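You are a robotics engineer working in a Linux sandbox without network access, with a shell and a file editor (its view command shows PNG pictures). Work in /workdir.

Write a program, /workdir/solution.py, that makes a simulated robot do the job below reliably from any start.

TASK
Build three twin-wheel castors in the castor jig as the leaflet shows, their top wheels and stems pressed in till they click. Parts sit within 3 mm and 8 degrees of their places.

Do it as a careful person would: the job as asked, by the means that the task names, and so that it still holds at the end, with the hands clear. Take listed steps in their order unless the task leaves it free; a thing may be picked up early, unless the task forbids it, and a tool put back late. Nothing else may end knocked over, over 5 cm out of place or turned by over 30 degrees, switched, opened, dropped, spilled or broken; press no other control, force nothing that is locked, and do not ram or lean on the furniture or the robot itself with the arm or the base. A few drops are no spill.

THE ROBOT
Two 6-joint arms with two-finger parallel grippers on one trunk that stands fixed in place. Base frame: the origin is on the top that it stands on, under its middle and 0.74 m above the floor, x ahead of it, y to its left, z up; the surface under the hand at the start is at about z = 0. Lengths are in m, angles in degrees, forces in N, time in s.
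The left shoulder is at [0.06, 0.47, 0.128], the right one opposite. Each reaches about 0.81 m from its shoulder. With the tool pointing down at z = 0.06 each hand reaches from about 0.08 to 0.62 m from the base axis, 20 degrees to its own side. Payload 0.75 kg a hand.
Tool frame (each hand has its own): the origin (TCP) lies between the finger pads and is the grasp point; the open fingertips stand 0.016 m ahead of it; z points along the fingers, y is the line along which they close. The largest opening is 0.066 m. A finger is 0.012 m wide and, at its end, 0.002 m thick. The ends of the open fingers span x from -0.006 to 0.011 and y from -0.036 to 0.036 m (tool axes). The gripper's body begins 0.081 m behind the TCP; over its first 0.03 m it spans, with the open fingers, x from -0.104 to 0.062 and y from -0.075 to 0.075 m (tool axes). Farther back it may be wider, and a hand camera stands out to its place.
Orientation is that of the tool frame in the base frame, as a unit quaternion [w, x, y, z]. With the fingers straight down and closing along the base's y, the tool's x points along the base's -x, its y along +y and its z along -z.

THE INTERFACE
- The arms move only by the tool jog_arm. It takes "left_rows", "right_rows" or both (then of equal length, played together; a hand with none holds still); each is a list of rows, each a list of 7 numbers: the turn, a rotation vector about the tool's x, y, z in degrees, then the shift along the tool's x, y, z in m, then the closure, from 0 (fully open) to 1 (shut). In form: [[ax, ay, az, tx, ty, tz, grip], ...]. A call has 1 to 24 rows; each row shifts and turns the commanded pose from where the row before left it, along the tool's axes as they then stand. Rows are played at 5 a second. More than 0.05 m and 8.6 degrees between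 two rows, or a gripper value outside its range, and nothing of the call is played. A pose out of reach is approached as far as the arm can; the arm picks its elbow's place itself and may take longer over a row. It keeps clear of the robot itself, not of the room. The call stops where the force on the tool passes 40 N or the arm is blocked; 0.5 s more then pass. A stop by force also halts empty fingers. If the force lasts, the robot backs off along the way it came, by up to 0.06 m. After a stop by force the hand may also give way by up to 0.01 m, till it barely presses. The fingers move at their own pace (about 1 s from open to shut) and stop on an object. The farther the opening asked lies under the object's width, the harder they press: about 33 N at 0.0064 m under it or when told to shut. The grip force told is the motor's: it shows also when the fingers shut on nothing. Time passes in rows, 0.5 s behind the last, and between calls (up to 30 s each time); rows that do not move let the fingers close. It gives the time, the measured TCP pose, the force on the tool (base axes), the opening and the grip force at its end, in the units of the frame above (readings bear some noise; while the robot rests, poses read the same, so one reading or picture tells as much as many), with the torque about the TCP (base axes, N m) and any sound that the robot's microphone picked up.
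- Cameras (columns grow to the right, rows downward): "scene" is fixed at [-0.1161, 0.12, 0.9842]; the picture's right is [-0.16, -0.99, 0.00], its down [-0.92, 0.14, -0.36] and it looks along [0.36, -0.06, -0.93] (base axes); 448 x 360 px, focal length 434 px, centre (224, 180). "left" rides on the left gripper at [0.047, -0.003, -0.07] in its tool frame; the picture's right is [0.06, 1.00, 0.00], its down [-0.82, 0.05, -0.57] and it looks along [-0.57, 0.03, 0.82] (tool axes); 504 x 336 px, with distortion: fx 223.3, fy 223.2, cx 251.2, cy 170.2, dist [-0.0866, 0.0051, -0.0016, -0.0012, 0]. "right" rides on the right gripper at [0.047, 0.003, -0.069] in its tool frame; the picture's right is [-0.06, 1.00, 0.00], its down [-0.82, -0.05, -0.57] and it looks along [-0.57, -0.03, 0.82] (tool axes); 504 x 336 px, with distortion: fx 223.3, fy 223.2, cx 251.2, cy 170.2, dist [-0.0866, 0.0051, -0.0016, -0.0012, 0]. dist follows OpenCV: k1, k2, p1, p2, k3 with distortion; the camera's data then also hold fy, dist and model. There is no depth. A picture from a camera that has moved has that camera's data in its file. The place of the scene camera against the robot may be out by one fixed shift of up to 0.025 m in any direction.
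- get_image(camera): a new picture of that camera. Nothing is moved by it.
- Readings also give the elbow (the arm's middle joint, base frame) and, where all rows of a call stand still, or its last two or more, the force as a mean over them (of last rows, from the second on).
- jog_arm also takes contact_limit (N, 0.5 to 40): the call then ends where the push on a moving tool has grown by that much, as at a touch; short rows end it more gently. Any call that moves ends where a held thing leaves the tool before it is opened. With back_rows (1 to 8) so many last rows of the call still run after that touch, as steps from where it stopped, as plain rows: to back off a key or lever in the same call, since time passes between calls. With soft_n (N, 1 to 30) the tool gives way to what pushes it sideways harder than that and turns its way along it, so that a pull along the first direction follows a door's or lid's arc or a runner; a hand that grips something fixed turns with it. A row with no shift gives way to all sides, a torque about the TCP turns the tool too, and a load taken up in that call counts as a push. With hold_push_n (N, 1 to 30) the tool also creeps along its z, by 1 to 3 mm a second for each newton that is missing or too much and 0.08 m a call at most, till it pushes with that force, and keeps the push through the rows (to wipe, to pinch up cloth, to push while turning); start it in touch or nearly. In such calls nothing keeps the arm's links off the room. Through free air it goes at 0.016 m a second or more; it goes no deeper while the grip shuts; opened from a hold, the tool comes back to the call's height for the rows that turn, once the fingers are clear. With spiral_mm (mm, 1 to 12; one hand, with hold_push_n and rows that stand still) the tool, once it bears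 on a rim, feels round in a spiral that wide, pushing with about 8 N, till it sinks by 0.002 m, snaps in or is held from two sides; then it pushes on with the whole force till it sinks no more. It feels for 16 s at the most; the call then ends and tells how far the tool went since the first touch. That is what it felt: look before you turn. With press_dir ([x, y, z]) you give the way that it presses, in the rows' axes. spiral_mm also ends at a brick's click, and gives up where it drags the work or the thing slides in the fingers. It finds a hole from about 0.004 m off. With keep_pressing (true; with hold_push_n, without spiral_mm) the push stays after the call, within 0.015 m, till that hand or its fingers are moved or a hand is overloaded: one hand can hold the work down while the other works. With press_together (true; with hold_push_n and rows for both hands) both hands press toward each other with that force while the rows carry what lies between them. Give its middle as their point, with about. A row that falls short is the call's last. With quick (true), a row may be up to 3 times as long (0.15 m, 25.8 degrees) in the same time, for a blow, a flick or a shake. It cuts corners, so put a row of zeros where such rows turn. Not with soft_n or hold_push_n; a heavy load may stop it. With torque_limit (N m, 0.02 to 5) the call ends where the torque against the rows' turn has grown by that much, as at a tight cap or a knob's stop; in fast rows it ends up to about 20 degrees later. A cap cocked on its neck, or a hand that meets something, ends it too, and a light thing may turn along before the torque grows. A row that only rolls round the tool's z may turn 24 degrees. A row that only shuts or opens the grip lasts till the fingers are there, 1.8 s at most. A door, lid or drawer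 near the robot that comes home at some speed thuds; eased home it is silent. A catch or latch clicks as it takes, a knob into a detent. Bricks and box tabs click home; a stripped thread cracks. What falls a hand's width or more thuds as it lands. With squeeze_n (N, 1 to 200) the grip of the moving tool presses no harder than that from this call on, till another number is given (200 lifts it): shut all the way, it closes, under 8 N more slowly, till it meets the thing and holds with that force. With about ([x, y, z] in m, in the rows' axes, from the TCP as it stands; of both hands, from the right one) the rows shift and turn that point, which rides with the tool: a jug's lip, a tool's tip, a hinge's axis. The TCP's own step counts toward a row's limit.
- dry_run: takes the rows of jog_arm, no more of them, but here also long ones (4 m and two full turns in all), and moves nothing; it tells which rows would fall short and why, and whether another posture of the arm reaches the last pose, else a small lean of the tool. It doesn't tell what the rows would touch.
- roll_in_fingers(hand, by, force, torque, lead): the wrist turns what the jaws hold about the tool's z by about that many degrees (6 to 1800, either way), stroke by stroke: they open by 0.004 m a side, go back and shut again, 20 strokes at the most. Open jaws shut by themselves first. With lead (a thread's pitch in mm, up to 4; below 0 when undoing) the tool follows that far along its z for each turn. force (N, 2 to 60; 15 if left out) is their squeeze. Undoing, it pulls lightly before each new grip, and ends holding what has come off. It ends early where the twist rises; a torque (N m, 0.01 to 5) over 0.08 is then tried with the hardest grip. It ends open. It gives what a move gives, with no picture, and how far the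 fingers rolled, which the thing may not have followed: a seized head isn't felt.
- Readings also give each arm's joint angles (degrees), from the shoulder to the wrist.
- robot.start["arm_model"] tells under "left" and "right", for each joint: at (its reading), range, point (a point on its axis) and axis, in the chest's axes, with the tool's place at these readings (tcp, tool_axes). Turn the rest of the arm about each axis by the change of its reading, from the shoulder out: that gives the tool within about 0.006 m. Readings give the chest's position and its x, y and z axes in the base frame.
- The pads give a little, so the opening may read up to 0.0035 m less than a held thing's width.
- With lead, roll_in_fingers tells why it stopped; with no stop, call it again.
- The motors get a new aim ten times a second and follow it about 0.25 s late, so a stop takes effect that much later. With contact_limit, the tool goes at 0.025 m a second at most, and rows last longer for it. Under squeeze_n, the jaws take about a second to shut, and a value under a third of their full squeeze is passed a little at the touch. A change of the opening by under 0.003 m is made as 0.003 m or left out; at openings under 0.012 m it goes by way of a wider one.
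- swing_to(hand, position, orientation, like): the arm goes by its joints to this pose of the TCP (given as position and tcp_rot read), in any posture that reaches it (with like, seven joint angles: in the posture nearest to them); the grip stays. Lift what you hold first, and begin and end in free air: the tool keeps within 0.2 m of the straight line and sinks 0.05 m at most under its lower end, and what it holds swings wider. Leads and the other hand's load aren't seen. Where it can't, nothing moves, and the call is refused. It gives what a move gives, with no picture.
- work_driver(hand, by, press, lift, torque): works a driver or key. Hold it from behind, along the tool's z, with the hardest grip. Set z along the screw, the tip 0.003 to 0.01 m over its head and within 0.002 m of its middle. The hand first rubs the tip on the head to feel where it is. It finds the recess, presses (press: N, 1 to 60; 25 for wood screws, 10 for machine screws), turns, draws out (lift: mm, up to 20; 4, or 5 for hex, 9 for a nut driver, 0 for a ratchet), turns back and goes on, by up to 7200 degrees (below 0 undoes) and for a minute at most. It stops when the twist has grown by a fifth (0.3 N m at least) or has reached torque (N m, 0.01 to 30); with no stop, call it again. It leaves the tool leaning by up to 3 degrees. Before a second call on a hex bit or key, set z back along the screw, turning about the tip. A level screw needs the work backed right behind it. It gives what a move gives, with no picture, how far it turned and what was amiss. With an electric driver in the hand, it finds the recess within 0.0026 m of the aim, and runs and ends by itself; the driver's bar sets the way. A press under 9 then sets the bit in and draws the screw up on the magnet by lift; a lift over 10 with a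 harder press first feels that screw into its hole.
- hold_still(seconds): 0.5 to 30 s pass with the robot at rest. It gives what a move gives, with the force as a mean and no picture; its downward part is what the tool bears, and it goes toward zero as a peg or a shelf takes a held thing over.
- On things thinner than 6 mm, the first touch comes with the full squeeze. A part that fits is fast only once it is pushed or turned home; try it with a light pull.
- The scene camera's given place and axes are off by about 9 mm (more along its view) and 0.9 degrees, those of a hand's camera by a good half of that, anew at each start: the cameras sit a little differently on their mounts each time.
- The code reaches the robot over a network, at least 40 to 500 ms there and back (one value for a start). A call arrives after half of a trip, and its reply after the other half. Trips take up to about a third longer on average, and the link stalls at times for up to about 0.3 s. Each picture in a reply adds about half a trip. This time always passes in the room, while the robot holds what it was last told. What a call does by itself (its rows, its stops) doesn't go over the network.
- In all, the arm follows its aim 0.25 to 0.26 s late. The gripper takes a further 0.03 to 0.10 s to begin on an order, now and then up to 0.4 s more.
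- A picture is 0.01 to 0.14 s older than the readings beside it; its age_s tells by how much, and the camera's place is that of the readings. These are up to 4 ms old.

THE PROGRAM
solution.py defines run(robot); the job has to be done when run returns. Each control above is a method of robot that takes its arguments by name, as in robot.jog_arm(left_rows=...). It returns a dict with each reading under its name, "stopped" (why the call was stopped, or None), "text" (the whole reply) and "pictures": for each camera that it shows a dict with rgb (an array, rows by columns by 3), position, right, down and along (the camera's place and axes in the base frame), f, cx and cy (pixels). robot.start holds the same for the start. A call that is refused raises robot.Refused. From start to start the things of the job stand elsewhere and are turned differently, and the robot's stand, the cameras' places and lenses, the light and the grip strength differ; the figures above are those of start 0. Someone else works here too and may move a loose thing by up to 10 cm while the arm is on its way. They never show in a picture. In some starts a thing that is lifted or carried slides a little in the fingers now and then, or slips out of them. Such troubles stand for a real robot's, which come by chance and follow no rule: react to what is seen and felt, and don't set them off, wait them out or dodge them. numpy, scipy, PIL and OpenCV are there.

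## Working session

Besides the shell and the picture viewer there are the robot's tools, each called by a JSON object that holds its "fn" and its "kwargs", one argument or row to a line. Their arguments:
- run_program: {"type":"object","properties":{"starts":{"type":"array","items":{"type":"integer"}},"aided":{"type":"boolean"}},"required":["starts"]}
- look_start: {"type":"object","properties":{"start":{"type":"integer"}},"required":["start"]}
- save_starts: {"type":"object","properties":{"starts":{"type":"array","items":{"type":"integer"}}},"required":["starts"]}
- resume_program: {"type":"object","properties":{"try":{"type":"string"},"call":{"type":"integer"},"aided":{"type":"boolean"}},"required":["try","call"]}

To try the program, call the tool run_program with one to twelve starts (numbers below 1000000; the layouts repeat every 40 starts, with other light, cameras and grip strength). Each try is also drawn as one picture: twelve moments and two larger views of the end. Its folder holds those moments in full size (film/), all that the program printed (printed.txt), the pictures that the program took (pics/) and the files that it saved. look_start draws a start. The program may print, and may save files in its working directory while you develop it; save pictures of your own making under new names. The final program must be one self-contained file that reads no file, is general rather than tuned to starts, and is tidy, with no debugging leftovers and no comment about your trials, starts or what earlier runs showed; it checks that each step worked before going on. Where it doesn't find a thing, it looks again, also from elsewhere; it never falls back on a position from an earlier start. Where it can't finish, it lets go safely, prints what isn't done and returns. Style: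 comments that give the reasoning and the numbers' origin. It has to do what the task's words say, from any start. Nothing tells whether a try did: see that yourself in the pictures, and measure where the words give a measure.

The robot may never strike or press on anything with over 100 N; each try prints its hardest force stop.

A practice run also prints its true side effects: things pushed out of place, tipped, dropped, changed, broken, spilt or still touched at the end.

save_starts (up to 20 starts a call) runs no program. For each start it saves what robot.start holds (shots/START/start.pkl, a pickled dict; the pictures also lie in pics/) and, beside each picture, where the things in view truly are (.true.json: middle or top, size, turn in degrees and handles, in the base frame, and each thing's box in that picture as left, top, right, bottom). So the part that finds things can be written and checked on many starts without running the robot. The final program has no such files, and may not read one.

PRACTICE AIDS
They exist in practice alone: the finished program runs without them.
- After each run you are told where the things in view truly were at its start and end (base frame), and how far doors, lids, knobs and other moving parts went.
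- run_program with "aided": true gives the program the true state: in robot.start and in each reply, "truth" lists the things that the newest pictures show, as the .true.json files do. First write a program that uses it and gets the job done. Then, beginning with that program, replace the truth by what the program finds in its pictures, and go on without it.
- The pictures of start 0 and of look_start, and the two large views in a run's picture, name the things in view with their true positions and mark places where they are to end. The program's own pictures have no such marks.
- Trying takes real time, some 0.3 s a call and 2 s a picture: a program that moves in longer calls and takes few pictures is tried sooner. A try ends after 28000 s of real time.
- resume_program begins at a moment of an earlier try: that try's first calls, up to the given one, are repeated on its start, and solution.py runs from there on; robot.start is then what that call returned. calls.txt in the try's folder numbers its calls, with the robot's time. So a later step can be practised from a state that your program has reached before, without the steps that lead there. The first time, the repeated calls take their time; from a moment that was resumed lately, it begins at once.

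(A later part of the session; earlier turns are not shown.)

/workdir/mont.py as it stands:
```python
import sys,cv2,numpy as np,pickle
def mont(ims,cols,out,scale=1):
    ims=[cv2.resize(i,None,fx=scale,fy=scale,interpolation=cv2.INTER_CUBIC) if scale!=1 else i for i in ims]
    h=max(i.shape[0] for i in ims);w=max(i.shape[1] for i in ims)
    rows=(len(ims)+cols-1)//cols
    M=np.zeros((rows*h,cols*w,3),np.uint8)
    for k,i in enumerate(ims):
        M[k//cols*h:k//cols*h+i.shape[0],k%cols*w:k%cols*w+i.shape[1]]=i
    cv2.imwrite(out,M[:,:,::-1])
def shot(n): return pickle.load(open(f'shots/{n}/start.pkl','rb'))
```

```bash
cd /workdir && cat src/g_world.py src/h_arm.py
```

```text
# ---------------------------------------------------------------------------------------------
# What stands where
# ---------------------------------------------------------------------------------------------

CELL = 3 * MM
TABLE_GRID = np.stack(np.meshgrid(np.arange(-.15, .8, CELL), np.arange(-.75, .75, CELL), [5 * MM], indexing="ij"), -1)[:, :, 0]


class Thing:
    """`local` is its pose on its `carrier`: the table (None), an ArmModel or another Thing."""

    def __init__(self, kind, local):
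        self.kind, self.local, self.carrier = kind, local, None
        self.pin_evidence = 0

    def pose(self):
        if self.carrier is None:
            return self.local.value
        return (self.carrier.pose() if isinstance(self.carrier, Thing) else self.carrier.tool()) @ self.local.value

    def middle(self):
        return apply(self.pose(), self.kind.middle)

    @property
    def unknowns(self):
        return [self.local] + (self.carrier.unknowns if self.carrier else [])

    @property
    def loose(self):
        return self.carrier is None and bool(self.kind.rests)


def on_table(frame, shift_mm, turn_degrees):
    """The covariance of a pose that may only slide and turn on the table."""
    return covariance_of(spread([shift_mm, shift_mm, .15], [.15, .15, turn_degrees]), frame[:3, :3].T)


def best_match(paleness, pale_boxes, wood_boxes):
    """Where a pattern of pale and wooden boxes (x0, x1, y0, y1 in mm) fits the table's map best.

    The score is 2 for a perfect match and 0 on an even ground. Jig and leaflet face the robot, more or less.
    """
    half = 80
    cells = np.stack(np.meshgrid(*[np.arange(-half, half + 1) * CELL / MM] * 2, [0], indexing="ij"), -1)[:, :, 0]
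    matches = []
    for angle in np.arange(-30, 31, 3) * DEG:
        x, y, _ = np.moveaxis(cells @ turn(Z * angle), -1, 0)
        pattern = 0
        for sign, boxes in ((1, pale_boxes), (-1, wood_boxes)):
            for x0, x1, y0, y1 in boxes:
                inside = (x > x0) & (x < x1) & (y > y0) & (y < y1)
                pattern = pattern + sign * inside / inside.sum() / len(boxes)
        scores = cv2.filter2D(paleness, -1, np.float32(pattern), borderType=cv2.BORDER_CONSTANT)
        cell = np.unravel_index(scores.argmax(), scores.shape)
        matches.append((scores[cell], pose(TABLE_GRID[cell] * [1, 1, 0], turn(Z * angle))))
    return max(matches, key=lambda match: match[0])


class World:
    def __init__(self):
        self.belief = Filter()
        self.things = []
        self.jig = self.leaflet = None
        self.paleness = np.zeros(TABLE_GRID.shape[:2], np.float32)  # 1 pale, -1 wood, 0 other or not seen yet

    def add(self, kind, frame, covariance):
        self.things.append(Thing(kind, self.belief.add(frame, covariance)))
        return self.things[-1]

    def loose(self, kind):
        return [thing for thing in self.things if thing.kind is kind and thing.loose]

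    def hand_to(self, thing, carrier, covariance):
        """From now on the thing rides with another carrier; the change may have moved it by `covariance`."""
        anchor = Thing(None, Unknown(pose(), []))
        anchor.carrier = carrier
        self.belief.redefine(thing.local, lambda: inverse(anchor.pose()) @ thing.pose(), thing.unknowns + anchor.unknowns)
        self.belief.loosen(thing.local, covariance)
        thing.carrier = carrier

    def seat(self, thing, carrier, local, covariance):
        self.belief.redefine(thing.local, lambda: local, [])
        self.belief.loosen(thing.local, covariance)
        thing.carrier = carrier


class Look:
    """One picture from a hand's camera, worked into the world. `measured` lists the things it has shown."""

    def __init__(self, world, arm, picture):
        self.world, self.belief, self.arm, self.view = world, world.belief, arm, View(picture)
        if arm.opening > FULL_OPENING - .3 * MM and arm.finger_looks < 4:
            self.measure_fingers()
        self.fingers = [(kind.shape, arm.finger(side)) for side, kind in FINGERS.items()]
        self.behind_fingers = np.any([self.view.silhouette(*finger, 2) for finger in self.fingers], axis=0)
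        self.measured = []

    def take_in(self):
        for thing in list(self.world.things):
            if thing not in self.measured:
                self.follow(thing)
        paleness = self.table_map(self.behind_fingers | self.view.silhouette(JIG.shape, self.placed(self.world.jig), 2))
        self.world.paleness = np.where(paleness != 0, paleness, self.world.paleness)
        if self.world.leaflet is None:
            self.find_leaflet()
        self.discover()

    def placed(self, thing):
        return inverse(self.arm.camera()) @ thing.pose()

    def blockers(self, kind, placed, itself=None):
        """The fingers, and the things that lie in about the same direction as one that stands at `placed`."""
        def cone(other_kind, other_placed):
            middle = apply(other_placed, other_kind.middle)
            ratio = other_kind.radius / np.linalg.norm(middle)
            return unit(middle), np.arcsin(ratio) if ratio < 1 else np.pi

        found, back, (axis, width) = list(self.fingers), inverse(self.arm.camera()), cone(kind, placed)
        for other in self.world.things:
            other_placed = back @ other.pose()
            other_axis, other_width = cone(other.kind, other_placed)
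            if other is not itself and np.arccos(np.clip(axis @ other_axis, -1, 1)) < width + other_width + .05:
                found.append((other.kind.shape, other_placed))
        return found

    def fit(self, thing, slack=0, start=None):
        guess, jacobian = self.belief.linearised(lambda: self.placed(thing), set(thing.unknowns + self.arm.unknowns))
        covariance = jacobian @ self.belief.covariance @ jacobian.T + slack
        return Fit(self.view, thing.kind.shape, guess, covariance, self.blockers(thing.kind, guess, thing), start), jacobian

    def accept(self, thing, fit, jacobian):
        trust = .02 if thing.kind is LEAFLET else 1  # its shape is only roughly known
        self.belief.update(jacobian, trust * fit.information, trust * fit.pull)
        self.measured.append(thing)
        if thing.loose and thing.kind.colour == BLUE:
            thing.pin_evidence += self.pin_evidence(fit.placed)
            thing.kind = AXLE_WHEEL if thing.pin_evidence > 0 else SNAP_WHEEL

    def follow(self, thing):
        """Measures a known thing. If it isn't quite where it was, it may have slid; if bare wood shows, it's gone."""
        if thing.kind.rests and not self.view.contains(self.view.pixels(apply(self.placed(thing), thing.kind.middle)), 0):
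            return
        fit, jacobian = self.fit(thing)
        if fit.length < 15:
            return
        if thing.kind.rests and (fit.support < .8 or fit.surprise > 20):
            slack = on_table(thing.pose(), 3, 8) if thing.loose else covariance_of(spread(2.5, 5))
            second, _ = self.fit(thing, slack)
            if second.support > .7 and (second.support > fit.support + .1 or fit.surprise > 20):
                self.belief.loosen(thing.local, slack)
                fit = second
        if fit.support > .55 and fit.surprise < 40:
            self.accept(thing, fit, jacobian)
        elif thing.loose and self.share(WOOD, thing.kind, self.placed(thing)) > .75:
            self.world.things.remove(thing)

    def share(self, material, kind, placed):
        """How much of a thing's silhouette shows a material."""
        covered = self.view.materials[self.view.silhouette(kind.shape, placed)]
        return (covered == material).sum() / (len(covered) + 5)

    def pin_evidence(self, placed):
        """Above zero where a steel pin's top shows over a wheel's middle, below where the background does."""
        spokes = Shape.spokes(12)
        pixels = self.view.pixels(apply(placed, np.stack([spokes * 1.7 * MM, spokes * 8 * MM]) + Z * (PIN_TOP - MM)))
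        if not self.view.contains(pixels, 0).all():
            return 0
        columns, rows = np.rint(pixels).astype(int).transpose(2, 0, 1)
        top, around = np.isin(self.view.materials[rows, columns], (PALE, DARK)).mean(1)
        return (top - .3) / placed[2, 3] ** 2 if around < .5 and not self.behind_fingers[rows, columns].any() else 0

    def table_map(self, left_out):
        seen = apply(inverse(self.arm.camera()), TABLE_GRID)
        pixels = np.float32(self.view.pixels(seen))
        paleness = np.float32(self.view.materials == PALE) - (self.view.materials == WOOD)
        paleness = cv2.remap(paleness * ~left_out, pixels[..., 0], pixels[..., 1], cv2.INTER_NEAREST)
        return paleness * ((seen[..., 2] > .02) & (np.linalg.norm(seen, axis=2) < 2.2 * self.arm.camera()[2, 3]))

    def measure_fingers(self):
        """The fingers' edges tell how the camera sits on its mount."""
        self.arm.finger_looks += 1
        for side, kind in FINGERS.items():
            guess, jacobian = self.belief.linearised(lambda: self.arm.finger(side), [self.arm.mount])
            fit = Fit(self.view, kind.shape, guess, jacobian @ self.belief.covariance @ jacobian.T, [])
            if fit.support > .6:
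                self.belief.update(jacobian, fit.information, fit.pull)

    def find_jig(self):
        """Finds the plate without trusting the arm's readings, which may be off by several degrees."""
        score, frame = best_match(self.table_map(self.behind_fingers), [(-47, 37, -135, 135)],
                                  [(-75, -55, -140, 140), (45, 65, -140, 140), (-50, 40, -170, -148), (-50, 40, 148, 170)])
        if score < 1.1:
            return False
        jig = self.world.jig or Thing(JIG, self.belief.add(frame, covariance_of(spread([50, 50, 0], [0, 0, 10]))))
        fit, jacobian = self.fit(jig, start=inverse(self.arm.camera()) @ frame)
        if fit.support < .75:
            return False
        if self.world.jig is None:
            self.world.jig = jig
            self.world.things.insert(0, jig)
        self.accept(jig, fit, jacobian)
        return True

    def find_leaflet(self):
        score, frame = best_match(self.world.paleness, [(5, 40, -200, 200)],
                                  [(-35, -8, -200, 200), (0, 30, -275, -230), (0, 30, 230, 275)])
        if score > 1.35:
            leaflet = Thing(LEAFLET, self.belief.add(frame, on_table(frame, 15, 4) + covariance_of(spread(1, [.2, 1, 0]))))
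            fit, jacobian = self.fit(leaflet)
            if fit.support > .7 and fit.length > 80:
                self.world.leaflet = leaflet
                self.world.things.append(leaflet)
                self.accept(leaflet, fit, jacobian)

    def discover(self):
        """Tries the parts' shapes on each patch of colour that no known thing accounts for."""
        explained = self.behind_fingers.copy()
        for thing in self.world.things:
            if thing is not self.world.jig:
                explained |= self.view.silhouette(thing.kind.shape, self.placed(thing), 2)
        for kind in (SNAP_WHEEL, BUSH, YOKE, STEM):
            count, labels, stats, _ = cv2.connectedComponentsWithStats(np.uint8((self.view.materials == kind.colour) & ~explained))
            for label in range(1, count):
                if stats[label, cv2.CC_STAT_AREA] > 25:
                    self.try_patch(kind, labels == label, explained)

    def try_patch(self, kind, patch, explained):
        if kind is not YOKE:
            patch = cv2.fillConvexPoly(np.uint8(patch), cv2.convexHull(cv2.findNonZero(np.uint8(patch))), 1) > 0
        border = widened(patch, 4) & ~widened(patch, 1)
        if (self.view.materials[border] == WOOD).mean() < .45:  # as with the pictures in the leaflet
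            return
        camera = self.arm.camera()

        def under(mask, height):
            ray = camera[:3, :3] @ self.view.rays(centroid(mask))
            return camera[:3, 3] + ray * (height - camera[2, 3]) / min(ray[2], -.05)

        def outline(frame):
            return self.view.silhouette(kind.shape, inverse(camera) @ frame)

        def overlap(frame):
            shown = outline(frame)
            return (shown & patch).sum() / (shown | patch).sum()

        guesses = []
        for rest in kind.rests:
            height = apply(rest, kind.middle)[2]
            place = under(patch, height)
            if np.linalg.norm(place - camera[:3, 3]) > 1.9 * camera[2, 3]:
                continue
            for angle in [0] if kind.symmetric and abs(rest[2, 2]) > .99 else np.arange(0, 360, 15) * DEG:
                frame = pose(rotation=turn(Z * angle)) @ rest
                frame = shifted(frame, place - apply(frame, kind.middle))
                shown = outline(frame)
                if not .3 < patch.sum() / (shown.sum() + 1) < 2:
                    break
                guesses.append(shifted(frame, place - under(shown, height)))
        trials = []
        for frame in sorted(guesses, key=overlap)[-3:]:
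            guess = inverse(camera) @ frame
            fit = Fit(self.view, kind.shape, guess, on_table(frame, 3, 8) + covariance_of(spread(.5, .3)), self.blockers(kind, guess))
            found = camera @ fit.placed
            if fit.support > .7 and fit.length > 20 and overlap(found) > .45:
                trials.append((fit.support + overlap(found), frame, fit.placed))
        if trials:
            _, frame, placed = max(trials, key=lambda trial: trial[0])
            thing = self.world.add(kind, frame, on_table(frame, 6, 15))
            self.accept(thing, *self.fit(thing, start=placed))


def hand_pose(tips, yaw=0, lean=0):
    """The tool's pose with its fingertips at a point, its camera looking along `yaw`, and leaning that way."""
    rotation = turn(Z * yaw) @ turn(-Y * lean) @ DOWN
    return pose(np.asarray(tips) - rotation @ TIPS, rotation)


class Arm(ArmModel):
    """Moves an arm whose joints hang behind their commands by their load and their friction."""

    def __init__(self, robot, side, world):
        super().__init__(side, world.belief)
        self.robot, self.world = robot, world
        self.read(robot.start)
        self.command, self.closure = self.reading, 0
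        self.strain = np.zeros(6)  # the way in which each joint's command leans against its friction
        self.held = None

    def look(self):
        look = Look(self.world, self, self.robot.get_image(camera=self.side)["pictures"][self.side])
        self.calibrated = self.calibrated or look.find_jig()
        if self.calibrated:
            look.take_in()
        return look

    def lead(self, joints, directions):
        """How far each command has to lie from where its joint is to stop; with no direction, to rest unstrained."""
        load = weight_levers(joints)[1]
        droop = np.array([0, .15 + .92 * load, .55, 0, 0, 0]) * DEG
        friction = np.array([.3, .22 + .44 * load, .48, .12, .15, .3]) * DEG
        return directions * friction - droop

    def aim(self, joints, directions=np.zeros(6)):
        return shifted(chain(joints + self.lead(joints, directions))[2], self.shoulder)

    def play(self, commands, **options):
        """Sends commanded poses as rows. Returns whether all were played."""
        rows = []
        for command in commands:
            step = change_between(self.command, command)
            count = int(max(np.linalg.norm(step[:3]) / .045, np.linalg.norm(step[3:]) / (8.4 * DEG))) + 1
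            for left in range(count, 0, -1):
                step = change_between(self.command, command) / left
                rows.append([*map(float, step[3:] / DEG), *map(float, step[:3]), self.closure])
                self.command = changed(self.command, step)
        for first in range(0, len(rows), 24):
            self.reply = self.robot.jog_arm(**{self.side + "_rows": rows[first:first + 24]}, **options)
            self.read(self.reply)
            if self.reply["stopped"]:
                self.command = self.reading  # the robot does the same at a stop
                return False
        return True

    def swing(self, tool):
        """Goes by the joints, in free air. It also sets the commanded pose, which rows only change."""
        self.command = self.aim(self.joints_for(tool))
        *vector, w = Rotation.from_matrix(self.command[:3, :3]).as_quat().tolist()
        self.read(self.robot.swing_to(hand=self.side, position=self.command[:3, 3].tolist(), orientation=[w, *vector]))

    def line(self, start, end, step):
        """Poses on a straight line. The hand turns the way that keeps the wrist's roll within its range."""
        def parts(tool):
            lean = turn_onto(-Z, tool[:3, 2])
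            waist = heading(tool[:3, 3] - LINKS[2] * tool[:3, 2] - self.shoulder)
            return np.r_[tool[:3, 3], turn_vector(lean), waist + wrapped(heading(-lean.T @ tool[:3, 0]) - waist)]

        first, last = parts(start), parts(end)
        count = int(max(np.linalg.norm((last - first)[:3]) / step, np.linalg.norm((last - first)[3:]) / (7 * DEG))) + 1
        return [pose(between[:3], turn(between[3:6]) @ turn(Z * between[6]) @ DOWN)
                for between in np.linspace(first, last, count + 1)[1:]]

    def drive(self, path):
        """Leads each joint along a path by its friction, and then lets it rest, so that it doesn't creep on."""
        commands, directions, before = [], np.zeros(6), self.joints
        for joints in path:
            directions = np.clip(directions + (joints - before) / (.02 * DEG), -1, 1)
            commands.append(self.aim(joints, directions))
            before = joints
        self.strain = np.zeros(6)
        return self.play(commands + commands[-1:] * 2 + [self.aim(before)])

    def move(self, *tools, step=.035):
        corners = [self.tool(), *tools]
        path = [self.joints_for(tool) for pair in zip(corners, corners[1:]) for tool in self.line(*pair, step)]
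        return self.drive([joints for joints in path if np.isfinite(joints).all()])

    def set_opening(self, opening):
        self.closure = float(np.clip(1 - opening / FULL_OPENING, 0, 1))
        self.play([self.command] * 3)

    def steer(self, target, tolerance, point=TIPS):
        """One small correction towards a pose, judged at a point of the tool. Returns whether none was needed.

        Each start of a big joint scatters by about a millimetre, so the wrist does what it can alone.
        """
        def error(joints):
            tool = self.tool(joints)
            return np.r_[apply(target, point) - apply(tool, point), turn_vector(target[:3, :3] @ tool[:3, :3].T)] / tolerance

        miss = error(self.joints)
        if abs(miss).max() < 1:
            return True
        jacobian = np.stack([(miss - error(self.joints + nudge)) / 1e-5 for nudge in np.eye(6) * 1e-5], 1)
        for big in ([], [1], [0], [0, 1], [1, 2], [0, 1, 2]):
            step, moving = np.zeros(6), big + [3, 4, 5]
            step[moving] = np.linalg.lstsq(jacobian[:, moving], miss, rcond=None)[0]
            if abs(miss - jacobian @ step).max() < .75:
                break
        directions = np.sign(step)
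        lead = self.lead(self.joints, directions)
        present = solve_chain(shifted(self.command, -self.shoulder)) - self.joints
        # A joint that goes on the same way keeps the lead that it has, within reason.
        lead += np.where(directions == self.strain, np.clip(present - lead, -.4 * DEG, .4 * DEG), 0)
        self.strain = directions
        self.play([shifted(chain(self.joints + step + lead)[2], self.shoulder)] * 2)
        return False

    def settle(self, target, tolerance, point=TIPS):
        return any(self.steer(target, tolerance, point) for _ in range(10))
```

```bash
cd /workdir && cat src/i_planner.py src/j_job.py devtail.py e3.py mk.sh
```

```text
# ---------------------------------------------------------------------------------------------
# Choosing the hand, the grasp and the way
# ---------------------------------------------------------------------------------------------

CARRY_HEIGHT = .08  # of a part's foot or of empty fingertips; a finished castor stands 59 mm high
LEANS = np.array([0, 10, 18, 25, 32, -12]) * DEG
ALL_ROUND = np.arange(0, 360, 15) * DEG


class Grasp:
    """The tool's pose in a part's frame. It holds as well after any of `spins` about the part's z."""

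    def __init__(self, tool, width, spins, cost):
        self.tool, self.width, self.spins, self.cost = tool, width * MM, spins, cost
        self.opening = min(FULL_OPENING, self.width + 12 * MM)

    def on(self, part, spin):
        return part @ pose(rotation=turn(Z * spin)) @ self.tool


def upright_grasps(tips, width, yaws=(0,), spins=ALL_ROUND, leans=LEANS):
    return [Grasp(hand_pose(np.array(tips) * MM, yaw, lean), width, spins, abs(lean) * 2 + 10 * lean ** 2)
            for yaw in yaws for lean in leans]


GRASPS = {
    AXLE_WHEEL: upright_grasps((0, 0, 22), 8),  # by the pin, so that the fingers stay clear of the nest's ring
    BUSH: upright_grasps((0, 0, 5.5), 14),
    YOKE: upright_grasps((-2, -.2, 5), 55, yaws=(0, np.pi), spins=[0], leans=LEANS[[0, 1, 2, 5]]),
    SNAP_WHEEL: upright_grasps((0, 0, 5), 50),
    # Between the collar and the rack's rear support, 4 mm past the axis.
    STEM: [Grasp(inverse(IN_RACK) @ hand_pose(np.array([-6.6, 0, 17.4]) * MM, yaw), 10.5, np.arange(-28, 29, 4) * DEG, cost)
           for yaw, cost in ((0, 0), (np.pi, 1))],
}


def hand_points(opening):
    """Points on the hand's skin in the tool's axes, and the room (m) that each wants around it."""
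    half, points = opening / MM / 2, []
    for behind in (0, 4, 9, 15, 22, 30, 40, 52, 65):
        for x, y, side in itertools.product(np.linspace(-1.8 - .353 * behind, 8.2 + .21 * behind, 3 + behind // 15),
                                            (.1 * behind, 2.5 + .42 * behind), (-1, 1)):
            points.append((x, side * (half + y), 16 - behind))
    points += itertools.product((0, 22), (-half - 38, -half - 20, half + 20, half + 38), (-27, -50))  # the fingers' slides
    points += itertools.product((30, 47, 64), (-20, 0, 20), (-65,))                                   # the camera
    points += itertools.product(np.linspace(-104, 62, 8), np.linspace(-75, 75, 7), (-81, -125))       # the body
    points += [(*spoke[:2] * 55, z) for spoke in Shape.spokes(10) for z in (-160, -200, -240)]        # the wrist
    points = np.array(points) * MM
    return points, .06 * (TIPS[2] - points[:, 2])


def robot_furniture():
    """The camera's mast and the two arms' feet."""
    shape = Shape()
    for x, y, radius, top in [(0, 0, 55, 30), (0, 0, 28, 600)] + [(60, y, *size) for y in (-470, 470) for size in ((115, 25), (80, 200))]:
        shape.prism(Shape.spokes(12)[:, :2] * radius + [x, y], 0, top)
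    return shape


class Planner:
    def __init__(self, world, arms):
        self.world, self.arms = world, arms
        self.furniture = robot_furniture()

    def clearance(self, tools, opening, ignore=(), held=None):
        """The least room (m) that the hand and what it holds have in any of these poses."""
        points, wanted = hand_points(opening)
        if held:
            load = apply(held.local.value, np.vstack(held.kind.shape.corners))
            points, wanted = np.vstack([points, load]), np.r_[wanted, np.zeros(len(load))]
        points, wanted = np.vstack([apply(tool, points) for tool in tools]), np.tile(wanted, len(tools))
        room = [(points[:, 2] - wanted).min() * 4, (self.furniture.distances(points) - wanted).min()]
        for thing in self.world.things:
            near = np.linalg.norm(points - thing.middle(), axis=1) < thing.kind.radius + .04
            if thing is not held and thing not in ignore and near.any():
                distances = thing.kind.shape.distances(apply(inverse(thing.pose()), points[near]))
                room.append((distances - wanted[near]).min() - (8 * MM if thing.kind is LEAFLET else 0))
        return min(room)

    def best_spin(self, arm, grasp, part, ignore=()):
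        """The cost and the spin of the best way to have a grasp on a part at this pose, coming from above."""
        options = []
        for spin in grasp.spins:
            tool = grasp.on(part, spin)
            raised = shifted(tool, Z * max(.02, CARRY_HEIGHT - part[2, 3]))
            if arm.reaches(raised) and arm.reaches(tool):
                joints = arm.joints_for(tool)
                stretch = max(0, 55 * DEG - joints[2])  # a stretched arm has the most friction
                options.append((6 * stretch ** 2 + .25 * joints[5] ** 2 + 3 * (1 + tool[2, 2]), spin, tool, raised))
        best = np.inf, None
        for cost, spin, tool, raised in sorted(options, key=lambda option: option[0]):
            if cost > best[0]:
                break
            room = self.clearance([tool, shifted(tool, Z * .015), raised], grasp.opening, ignore)
            cost += 4 * max(0, 1 - room / (9 * MM)) ** 2
            if room > MM and cost < best[0]:
                best = cost, spin
        return best

    def route(self, arm, target):
        """The corners of the lowest way to a pose, up, across and down, that has room and is within reach."""
        start, routes = arm.tool(), []
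        hub = np.array([.2, .2 * arm.sign, 0])  # between the leaflet, the mast and the arm's own foot
        for height, by_hub in itertools.product((0, .1, .125, .17, .24, .33), (False, True)):
            corners = [shifted(tool, Z * max(0, height - tool[2, 3])) for tool in (start, target)]
            if by_hub:
                corners.insert(1, pose(hub + Z * corners[0][2, 3], turn(-Z * arm.sign) @ DOWN))
            across = [tool for pair in zip(corners, corners[1:]) for tool in arm.line(*pair, .015)]
            if all(np.isfinite(arm.joints_for(tool)).all() for tool in corners + across):
                opening = max(arm.opening, FULL_OPENING * (1 - arm.closure))
                routes.append((self.clearance(across, opening, held=arm.held), corners + [target]))
                if routes[-1][0] > 12 * MM:
                    break
        return max(routes, key=lambda route: route[0])[1] if routes else [target]


# ---------------------------------------------------------------------------------------------
# The job
# ---------------------------------------------------------------------------------------------

class Setback(Exception):
    """A step has not worked; it may be tried again."""


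# Fingertip x and y, and the camera's yaw and lean, for the left hand; the right one mirrors them. The fingers
# leave a strip of 0.18 m in view, and these strips cover what the arms reach. The yaws tell the wrist's errors.
SURVEY = [(.21, .10, 0, 0), (.25, .12, -90, 0), (.30, .15, -180, 0), (.25, .40, 0, 0), (.36, .28, 0, 0),
          (.13, .22, -180, 10), (.38, .03, 0, 5), (.42, .33, 0, 18)]
SURVEY_HEIGHT = .29  # above the leaflet's top edge

# Each part's place on the one before it, and the height above that place at which it first meets something.
SEATS = {
    AXLE_WHEEL: (pose(Z * PLATE_TOP), 6.5 * MM),
    BUSH: (pose(Z * 14.8 * MM), 27 * MM),
    YOKE: (pose(), 27 * MM),
    SNAP_WHEEL: (pose(Z * 16.8 * MM), 10.5 * MM),
}
COARSE, FINE = spread([1, 1, 3], 1), spread([.35, .35, 1], .8)


class Job:
    def __init__(self, robot):
        self.world = World()
        self.arms = [Arm(robot, side, self.world) for side in ("left", "right")]
        self.planner = Planner(self.world, self.arms)
        self.castors = [[] for _ in NESTS]

    def begin(self):
        for arm in self.arms:
            arm.swing(pose([*arm.reading[:2, 3], SURVEY_HEIGHT + .02], DOWN))
            arm.move(self.parking(arm))
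        for arm in self.arms:
            for view in SURVEY[:3]:
                self.survey(arm, view)
        for arm in self.arms[::-1]:
            for view in SURVEY[3:]:
                if any(len(self.world.loose(kind)) < 3 for kind in GRASPS):
                    self.survey(arm, view)

    @staticmethod
    def parking(arm):
        return hand_pose([.26, .5 * arm.sign, SURVEY_HEIGHT])

    def survey(self, arm, view):
        x, y, yaw, lean = view
        self.travel(arm, hand_pose([x, y * arm.sign, SURVEY_HEIGHT], yaw * arm.sign * DEG, lean * DEG))
        arm.look()

    def travel(self, arm, target):
        for other in self.arms:
            if other is not arm and np.linalg.norm((other.tool() - self.parking(other))[:3, 3]) > .05:
                other.move(*self.planner.route(other, self.parking(other)))
        if not arm.move(*self.planner.route(arm, target)):
            raise Setback(f"the {arm.side} arm was stopped on its way")

    def goal(self, kind, nest):
        below = self.castors[nest]
        return (below[-1].pose() if below else self.world.jig.pose() @ pose(Y * NESTS[nest])) @ SEATS[kind][0]

    def pick(self, arm, thing, grasp, spin):
        def tool(raised=0):
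            return shifted(grasp.on(thing.pose(), spin), Z * raised)

        top = apply(thing.pose(), np.vstack(thing.kind.shape.corners))[:, 2].max()
        above = top + 15 * MM - apply(tool(), TIPS)[2]
        arm.closure = 1 - grasp.opening / FULL_OPENING
        self.travel(arm, tool(above))
        if thing not in arm.look().measured:
            raise Setback(f"the {thing.kind.name} is not where it was")
        arm.settle(tool(above - 5 * MM), COARSE)
        arm.move(tool(3 * MM), step=6 * MM)
        arm.look()
        arm.settle(tool(), FINE)
        arm.set_opening(0)
        print("grip", thing.kind.name, arm.opening, arm.reply[arm.side + "_grasp_force"])
        self.world.hand_to(thing, arm, covariance_of(spread(.7, 1.5)))
        arm.held = thing


import pickle,time,copy
np.set_printoptions(precision=2,suppress=True,linewidth=170)
class Rec:
    def __init__(s,robot): s.r=robot;s.start=robot.start;s.Refused=robot.Refused;s.log=[('start',{},{k:v for k,v in robot.start.items() if k!='pictures'})]
    def __getattr__(s,name):
        if name.startswith('__'): raise AttributeError(name)
        def f(**k):
            r=getattr(s.r,name)(**k);q=dict(r)
            if q.get('pictures'): q['pictures']={c:{**p,'rgb':cv2.imencode('.png',p['rgb'])[1]} for c,p in q['pictures'].items()}
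            s.log.append((name,k,q));return r
        return f
    def __getstate__(s): return {}
    def __setstate__(s,d): pass
def run(robot):
    rec=Rec(robot)
    try: main(rec)
    except Exception:
        import traceback;print(traceback.format_exc())
    finally: pickle.dump(rec.log,open('log.pkl','wb'))
import io,zlib
def _glob(): 
    g={k:v for k,v in globals().items() if isinstance(v,Kind) or (isinstance(v,type) and v.__module__==Kind.__module__)}
    for k,v in list(g.items()):
        if isinstance(v,Kind): g[k+'.shape']=v.shape
    return g
def dumps(o):
    ids={id(v):k for k,v in _glob().items()};f=io.BytesIO()
    class P(pickle.Pickler):
        def persistent_id(s,x): return ids.get(id(x))
    P(f).dump(o);return zlib.compress(f.getvalue(),1)
def loads(b):
    g=_glob()
    class U(pickle.Unpickler):
        def persistent_load(s,k): return g[k]
    return U(io.BytesIO(zlib.decompress(b))).load()
def checkpoint(job,name):
    n=len(job.arms[0].robot.log)-1;open('ck_%s.bin'%name,'wb').write(dumps(job));print('CHECKPOINT',name,'call',n+getattr(job,'base',0))
def restore(robot,path,call=0):
    job=loads(open(path,'rb').read());job.base=call
    for a in job.arms: a.robot=robot
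    return job
_look=Arm.look
def look(self,*a,**k):
    n=len(self.robot.log);open('look_%04d.bin'%n,'wb').write(dumps(self));lk=_look(self,*a,**k);lk.n=n;return lk
Arm.look=look
def mm(T1,T2): return change_between(T1,T2)/spread(1,1)
_st=Arm.steer
def steer(self,target,tol,point=TIPS):
    t=self.tool();print('    steer',(apply(t,point)-apply(target,point))/MM,turn_vector(t[:3,:3]@target[:3,:3].T)/DEG,self.strain.astype(int),self.reply[self.side+'_wrist_force']);return _st(self,target,tol,point)
Arm.steer=steer
def direct(job,kind,nest):
    best=[]
    for arm in job.arms:
        for g in GRASPS[kind]:
            c2,s2=job.planner.best_spin(arm,g,job.goal(kind,nest),job.castors[nest])
            if s2 is None: continue
            for t in job.world.loose(kind):
                c1,s1=job.planner.best_spin(arm,g,t.pose(),[t])
                best.append((c1+c2+g.cost,arm,t,g,s1,s2))
    return min(best,key=lambda b:b[0])
def put(job,kind,nest):
    c,arm,t,g,s1,s2=direct(job,kind,nest);print('==',kind.name,nest,arm.side,c,GRASPS[kind].index(g),s1,s2)
    job.pick(arm,t,g,s1);L0=t.local.value.copy()
    lk=arm.look();print('closed',lk.n,t in lk.measured,mm(g.on(pose(),s1),inverse(t.local.value)))
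    arm.move(shifted(arm.tool(),Z*.03),step=.01);lk=arm.look();print('lifted',lk.n,t in lk.measured,mm(g.on(pose(),s1),inverse(t.local.value)))
    def tool(h): return shifted(job.goal(kind,nest)@pose(rotation=turn(Z*(s2-s1)))@inverse(t.local.value),Z*h)
    def height(): return t.pose()[2,3]-job.goal(kind,nest)[2,3]
    entry=SEATS[kind][1]
    job.travel(arm,tool(entry+.015));lk=arm.look();print('above',lk.n,t in lk.measured,mm(g.on(pose(),s1),inverse(t.local.value)))
    arm.settle(tool(entry+.004),COARSE,t.local.value[:3,3]);lk=arm.look();print('entry',lk.n,[x.kind.name for x in lk.measured],mm(g.on(pose(),s1),inverse(t.local.value)))
    arm.settle(tool(entry+.002),FINE,t.local.value[:3,3])
    if kind is SNAP_WHEEL: job.cur=(arm,t,g,s1,s2);checkpoint(job,'snap')
    stall=0
    for k in range(20):
        h=height();arm.steer(tool(h-.004),FINE,t.local.value[:3,3]);print('  h',height()/MM)
        stall=stall+1 if h-height()<.001 else 0
        if stall>1 or height()<-.004: break
    lk=arm.look();print('down',lk.n,height()/MM,mm(g.on(pose(),s1),inverse(t.local.value)))
    if kind is SNAP_WHEEL:
        for k in range(7):
            arm.play([shifted(arm.command,-Z*.004)]*3);print('press',mm(job.goal(kind,nest),t.pose()),arm.reply[arm.side+'_wrist_force'],[l for l in arm.reply['text'].split('\n') if not l.startswith(('left','right','chest','time'))])
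        lk=arm.look();print('pressed',lk.n,height()/MM,mm(g.on(pose(),s1),inverse(t.local.value)))
    arm.play([arm.aim(arm.joints)]*2);arm.set_opening(g.opening)
    below=job.castors[nest];arm.held=None
    job.world.seat(t,below[-1] if below else job.world.jig,(pose() if below else pose(Y*NESTS[nest]))@SEATS[kind][0],covariance_of(spread(.5,[.3,.3,2])))
    below.append(t);L0=t.local.value.copy()
    arm.move(shifted(arm.tool(),Z*.045),step=.01);lk=arm.look();print('released',lk.n,t in lk.measured,mm(L0,t.local.value))
def main(robot):
    job=Job(robot);job.begin();checkpoint(job,'begun')
    for kind in (AXLE_WHEEL,BUSH,YOKE,SNAP_WHEEL):
        put(job,kind,1);checkpoint(job,kind.name[:3])
    print('\n'*3000)
#!/bin/bash
cat src/*.py devtail.py $1 > solution.py; python -m py_compile solution.py
```

```bash
cd /workdir && ls; ls runs; ls runs/009_start0 | head -60; cat viz.py lib.py; grep -v '^$' runs/009_start0/printed.txt | grep -v steer | head -90
```

```text
__pycache__
all.py
ba.pkl
ba.py
ba2.pkl
cal0.py
cam0.py
dev0.py
devtail.py
e1.py
e2.py
e3.py
grid.py
kin1.py
kin2.py
kin3.py
lay.py
lib.py
mk.sh
mont.py
pics
plot.py
poses0.pkl
runs
shapes_dev.py
shots
solution.py
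src
start0
t1.py
t2.py
v
viz.py
002_start1
004_start0
005_start0
006_start0
006_start11
006_start3
006_start5
007_start0
007_start12
007_start7
008_start0
009_start0
010_start0
calls.txt
ck_axl.bin
ck_begun.bin
ck_bus.bin
ck_snap.bin
ck_top.bin
ck_yok.bin
film
film.png
log.pkl
look_0006.bin
look_0008.bin
look_0010.bin
look_0014.bin
look_0016.bin
look_0018.bin
look_0021.bin
look_0023.bin
look_0026.bin
look_0030.bin
look_0034.bin
look_0040.bin
look_0042.bin
look_0044.bin
look_0046.bin
look_0063.bin
look_0067.bin
look_0069.bin
look_0072.bin
look_0084.bin
look_0086.bin
look_0088.bin
look_0090.bin
look_0103.bin
look_0107.bin
look_0109.bin
look_0112.bin
look_0124.bin
look_0126.bin
look_0128.bin
look_0130.bin
look_0143.bin
look_0147.bin
look_0150.bin
look_0153.bin
look_0158.bin
look_0160.bin
look_0162.bin
look_0164.bin
look_0173.bin
look_0181.bin
look_0185.bin
pics
printed.txt
solution.py
from lib import *
def draw(look,sc=2,rot=True):
    v=look.view;im=cv2.resize(np.clip(v.rgb,0,255).astype(np.uint8),None,fx=sc,fy=sc,interpolation=cv2.INTER_CUBIC)
    items=[(t.kind,look.placed(t),t) for t in look.world.things]+[(k,look.arm.finger(s),None) for s,k in FINGERS.items()]
    for k,P,t in items:
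        f=Fit.__new__(Fit);f.view=v;f.shape=k.shape;f.placed=P;f.blockers=look.blockers(k,P,t) if t else []
        for u in f.edges(True)[0]: cv2.circle(im,tuple(((u+.5)*sc*16-8).astype(int)),14,(0,255,0) if t in look.measured else (255,255,0) if t is None else(255,0,0),-1,cv2.LINE_AA,4)
    for c in cv2.findContours(look.behind_fingers.astype(np.uint8),1,1)[0]: cv2.polylines(im,[(c*sc).astype(np.int32)],True,(255,0,255))
    return np.rot90(im,2).copy() if rot else im
def show(world):
    for t in world.things:
        P=t.pose();ax=P[:3,2] if t.kind is STEM else P[:3,0]
        print(' ',t.kind.name,(P[:3,3]/MM).round(1),round(heading(ax)/DEG,1),(np.sqrt(np.diag(world.belief.covariance)[t.local.rows])/spread(1,1)).round(2),round(t.pin_evidence))
def showarm(a):
    print(a.side,'off',a.offsets.value/DEG,'sag',a.sag.value[1:5]/DEG,'links',(a.links.value-LINKS)/MM,'\n base',change_between(pose(a.shoulder),a.base.value)/spread(1,1),'hand',change_between(pose(),a.hand.value)/spread(1,1),'mount',a.mount.value[:3,3]/MM)
def crop(look,kind,P,t=None,size=400,margin=1.25,dots=True,mat=False):
    v=look.view;c=apply(P,kind.middle);u=v.pixels(c);r=margin*kind.radius/c[2]*223;sc=size/2/r
    M=np.array([[sc,0,size/2-u[0]*sc],[0,sc,size/2-u[1]*sc]])
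    src=np.array([[0,0,255],[255,200,0],[0,0,0],[255,255,255],[0,0,0],[150,100,50]],np.uint8)[v.materials] if mat else np.clip(v.rgb,0,255).astype(np.uint8)
    im=cv2.warpAffine(src,M,(size,size),flags=cv2.INTER_CUBIC)
    if dots:
        f=Fit.__new__(Fit);f.view=v;f.shape=kind.shape;f.placed=P;f.blockers=look.blockers(kind,P,t)
        px,n,k,_,_=f.edges(True)
        if len(px):
            o,s=v.find_edges(px,n,k,2)
            for p,oo,ss,kk in zip(px,o,s,k): cv2.circle(im,tuple(((p@M[:,:2].T+M[:,2])*16).astype(int)),14 if kk==EITHER else 24,(0,255,0) if abs(oo)<1 and ss>3 else (255,0,0),-1,cv2.LINE_AA,4)
    return np.rot90(im,2).copy()
import lib,io,zlib,os
def loads(b):
    class U(pickle.Unpickler):
        def persistent_load(s,k):
            if k=='Rec': return type('Rec',(),{'__setstate__':lambda s,d:None})
            return getattr(lib,k[:-6]).shape if k.endswith('.shape') else getattr(lib,k)
    return U(io.BytesIO(zlib.decompress(b))).load()
_logs={}
def rundir(run): return run if '/' in run else sorted(glob.glob(f'/workdir/runs/{run}*'))[0]
def getlog(run):
    if run not in _logs: _logs[run]=pickle.load(open(rundir(run)+'/log.pkl','rb'))
    return _logs[run]
def picture(run,n):
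    p=dict(list(getlog(run)[n][2]['pictures'].values())[0]);p['rgb']=cv2.imdecode(p['rgb'],1);return p
def looks(run): return [n for n,e in enumerate(getlog(run)) if e[0]=='get_image']
def relook(run,n,take=True):
    arm=loads(open(rundir(run)+'/look_%04d.bin'%n,'rb').read());lk=Look(arm.world,arm,picture(run,n))
    if take:
        arm.calibrated=arm.calibrated or lk.find_jig()
        if arm.calibrated: lk.take_in()
    return lk
def label(im,t): cv2.putText(im,str(t),(4,18),0,.6,(255,255,0),2);return im
def near(run,n,dots=True,box=(130,10,380,200),sc=2):
    lk=relook(run,n);x0,y0,x1,y1=box
    im=draw(lk,sc,False) if dots else cv2.resize(np.clip(lk.view.rgb,0,255).astype(np.uint8),None,fx=sc,fy=sc,interpolation=cv2.INTER_CUBIC)
    return label(np.rot90(im[y0*sc:y1*sc,x0*sc:x1*sc],2).copy(),n)
if __name__=='__main__':
    run=sys.argv[1];ims=[]
    for a in sys.argv[2:]:
        ims.append(label(draw(relook(run,int(a[1:])),1),a) if a[0]=='f' else label(np.rot90(picture(run,int(a[1:]))['rgb'],2).copy(),a) if a[0]=='r' else near(run,abs(int(a)),a[0]!='-'))
    mont(ims,min(3,len(ims)),'/workdir/v/a.png')
import glob,pickle,sys
exec(compile(''.join(open(f).read() for f in sorted(glob.glob('/workdir/src/*.py'))),'/workdir/all.py','exec'))
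open('/workdir/all.py','w').write(''.join(open(f).read() for f in sorted(glob.glob('/workdir/src/*.py'))))
from mont import mont,shot
np.set_printoptions(precision=2,suppress=True,linewidth=170)
CHECKPOINT begun call 26
== axle wheel 1 left 0.005144907058203748 0 4.974188368183839 5.235987755982989
grip axle wheel 0.0066 32.9
closed 40 True [-0.94  0.18  0.52  0.46  0.15 -0.18]
lifted 42 True [-0.95  0.18  0.53  0.5   0.16 -0.18]
above 44 True [-0.95  0.17  0.54  0.51  0.15 -0.18]
entry 46 ['jig', 'axle wheel', 'bush', 'top wheel', 'axle wheel'] [-0.94  0.16  0.53  0.49  0.13 -0.17]
  h 5.888244285589022
  h 3.8294037902673153
  h 3.0426408271874394
  h 0.2173557736404215
  h -0.07458800229465448
  h 0.1494338793918866
down 63 2.0308151941150103 [-8.63  1.09  4.    2.26  9.94 -0.2 ]
released 67 True [-0.13  1.15  5.26 -7.68 -7.82 -0.  ]
CHECKPOINT axl call 67
== bush 1 left 0.09131094263508817 0 4.974188368183839 5.497787143782138
grip bush 0.0126 33.0
closed 84 True [ 1.43 -0.12 -1.1  -0.13 -0.    0.52]
lifted 86 True [ 1.51 -0.19 -1.31 -0.33  0.24  0.52]
above 88 True [ 0.23 -0.24  2.4  -1.16  0.28  0.48]
entry 90 ['jig', 'leaflet', 'axle wheel', 'bush', 'top wheel', 'axle wheel', 'bush'] [ 0.05 -0.22  2.66 -1.02  0.17  0.48]
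  h 27.512734303495915
  h 24.561337321239215
  h 24.38133684712477
  h 24.28094277397013
down 103 24.757312908788688 [-0.06 -0.17  2.84 -0.86  0.27  0.47]
released 107 True [-0.18 -0.28 -0.04  0.02 -0.02 -0.  ]
CHECKPOINT bus call 107
== yoke 1 left 0.4439116707230085 0 0 0
grip yoke 0.0543 32.8
closed 124 True [-1.04  0.01 -0.44  0.06 -0.29  0.63]
lifted 126 True [-1.04  0.02 -0.45  0.08 -0.3   0.67]
above 128 True [-1.05  0.02 -0.44  0.08 -0.31  0.68]
entry 130 ['jig', 'leaflet', 'top wheel', 'axle wheel', 'yoke', 'yoke', 'top wheel', 'axle wheel'] [-1.06  0.02 -0.42  0.08 -0.31  0.68]
  h 24.089193068442462
  h 20.667540705980745
  h 16.44807171722369
  h 11.338290584646415
  h 8.617241484480633
  h 4.444112103112269
  h 1.3851414623386529
  h 1.9635943831582818
  h 1.8739000159111312
down 143 2.035909758651075 [-1.07  0.01 -0.42  0.04 -0.29  0.67]
released 147 True [ 0.67  0.77 -0.07  0.14  0.12 -0.1 ]
CHECKPOINT yok call 147
== top wheel 1 right 0.3692274098373276 0 1.3089969389957472 1.0471975511965976
grip top wheel 0.0489 33.5
closed 158 True [-0.77  0.04 -0.47  0.11  1.06  0.03]
lifted 160 True [-0.75 -0.   -0.53 -0.11  1.09  0.05]
above 162 True [-0.73  0.03 -0.67 -0.05  1.12  0.06]
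entry 164 ['jig', 'leaflet', 'axle wheel', 'yoke', 'yoke', 'top wheel', 'top wheel', 'yoke'] [-0.73  0.04 -0.76 -0.04  1.17  0.06]
CHECKPOINT snap call 167
  h 8.490379376151157
  h 5.127783845343604
  h 1.0643614659651135
  h 0.6591094078732124
  h 0.6959040321885268
down 173 0.68564746660036 [-0.76  0.04 -0.82 -0.01  1.29  0.07]
press [  0.83  -0.3   -0.43  -0.3   -0.06 -14.87] [-4.1, -8.8, 5.5] []
press [  1.52   0.94  -0.5    0.02  -0.25 -14.94] [2.9, 4.8, 12.1] []
press [  1.53   0.48  -1.03   0.02  -0.25 -14.95] [3.5, 5.4, 15.6] []
press [  1.78   0.59  -1.19   0.26  -0.36 -14.96] [1.1, 1.7, 17.7] []
press [  1.9    1.15  -2.05   0.25  -0.36 -14.96] [1.9, 0.1, 19.3] ['heard: snap']
press [  2.04   0.69  -2.55   0.49  -0.45 -15.24] [-0.2, -0.8, 24.0] []
press [  2.45   1.39  -4.55   0.89  -0.58 -15.27] [0.2, 0.9, 25.8] []
pressed 181 -3.7357171793819255 [-2.7   0.36  0.57  2.31  4.87  0.09]
released 185 True [ 0.65 -0.15 -0.01  0.06  0.   -0.  ]
CHECKPOINT top call 185
```

View /workdir/start0/pics/000_scene.png

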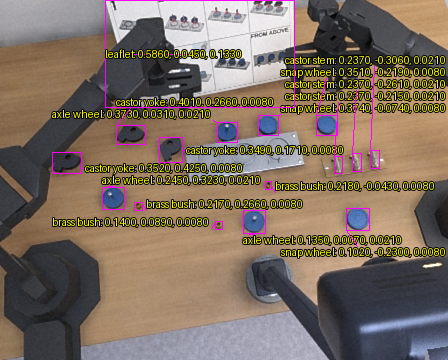

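```bash
cd /workdir && python viz.py 009 -42 -46 -63 -67 -86 -90 -126 -130 -147
```

```text
(no output)
```

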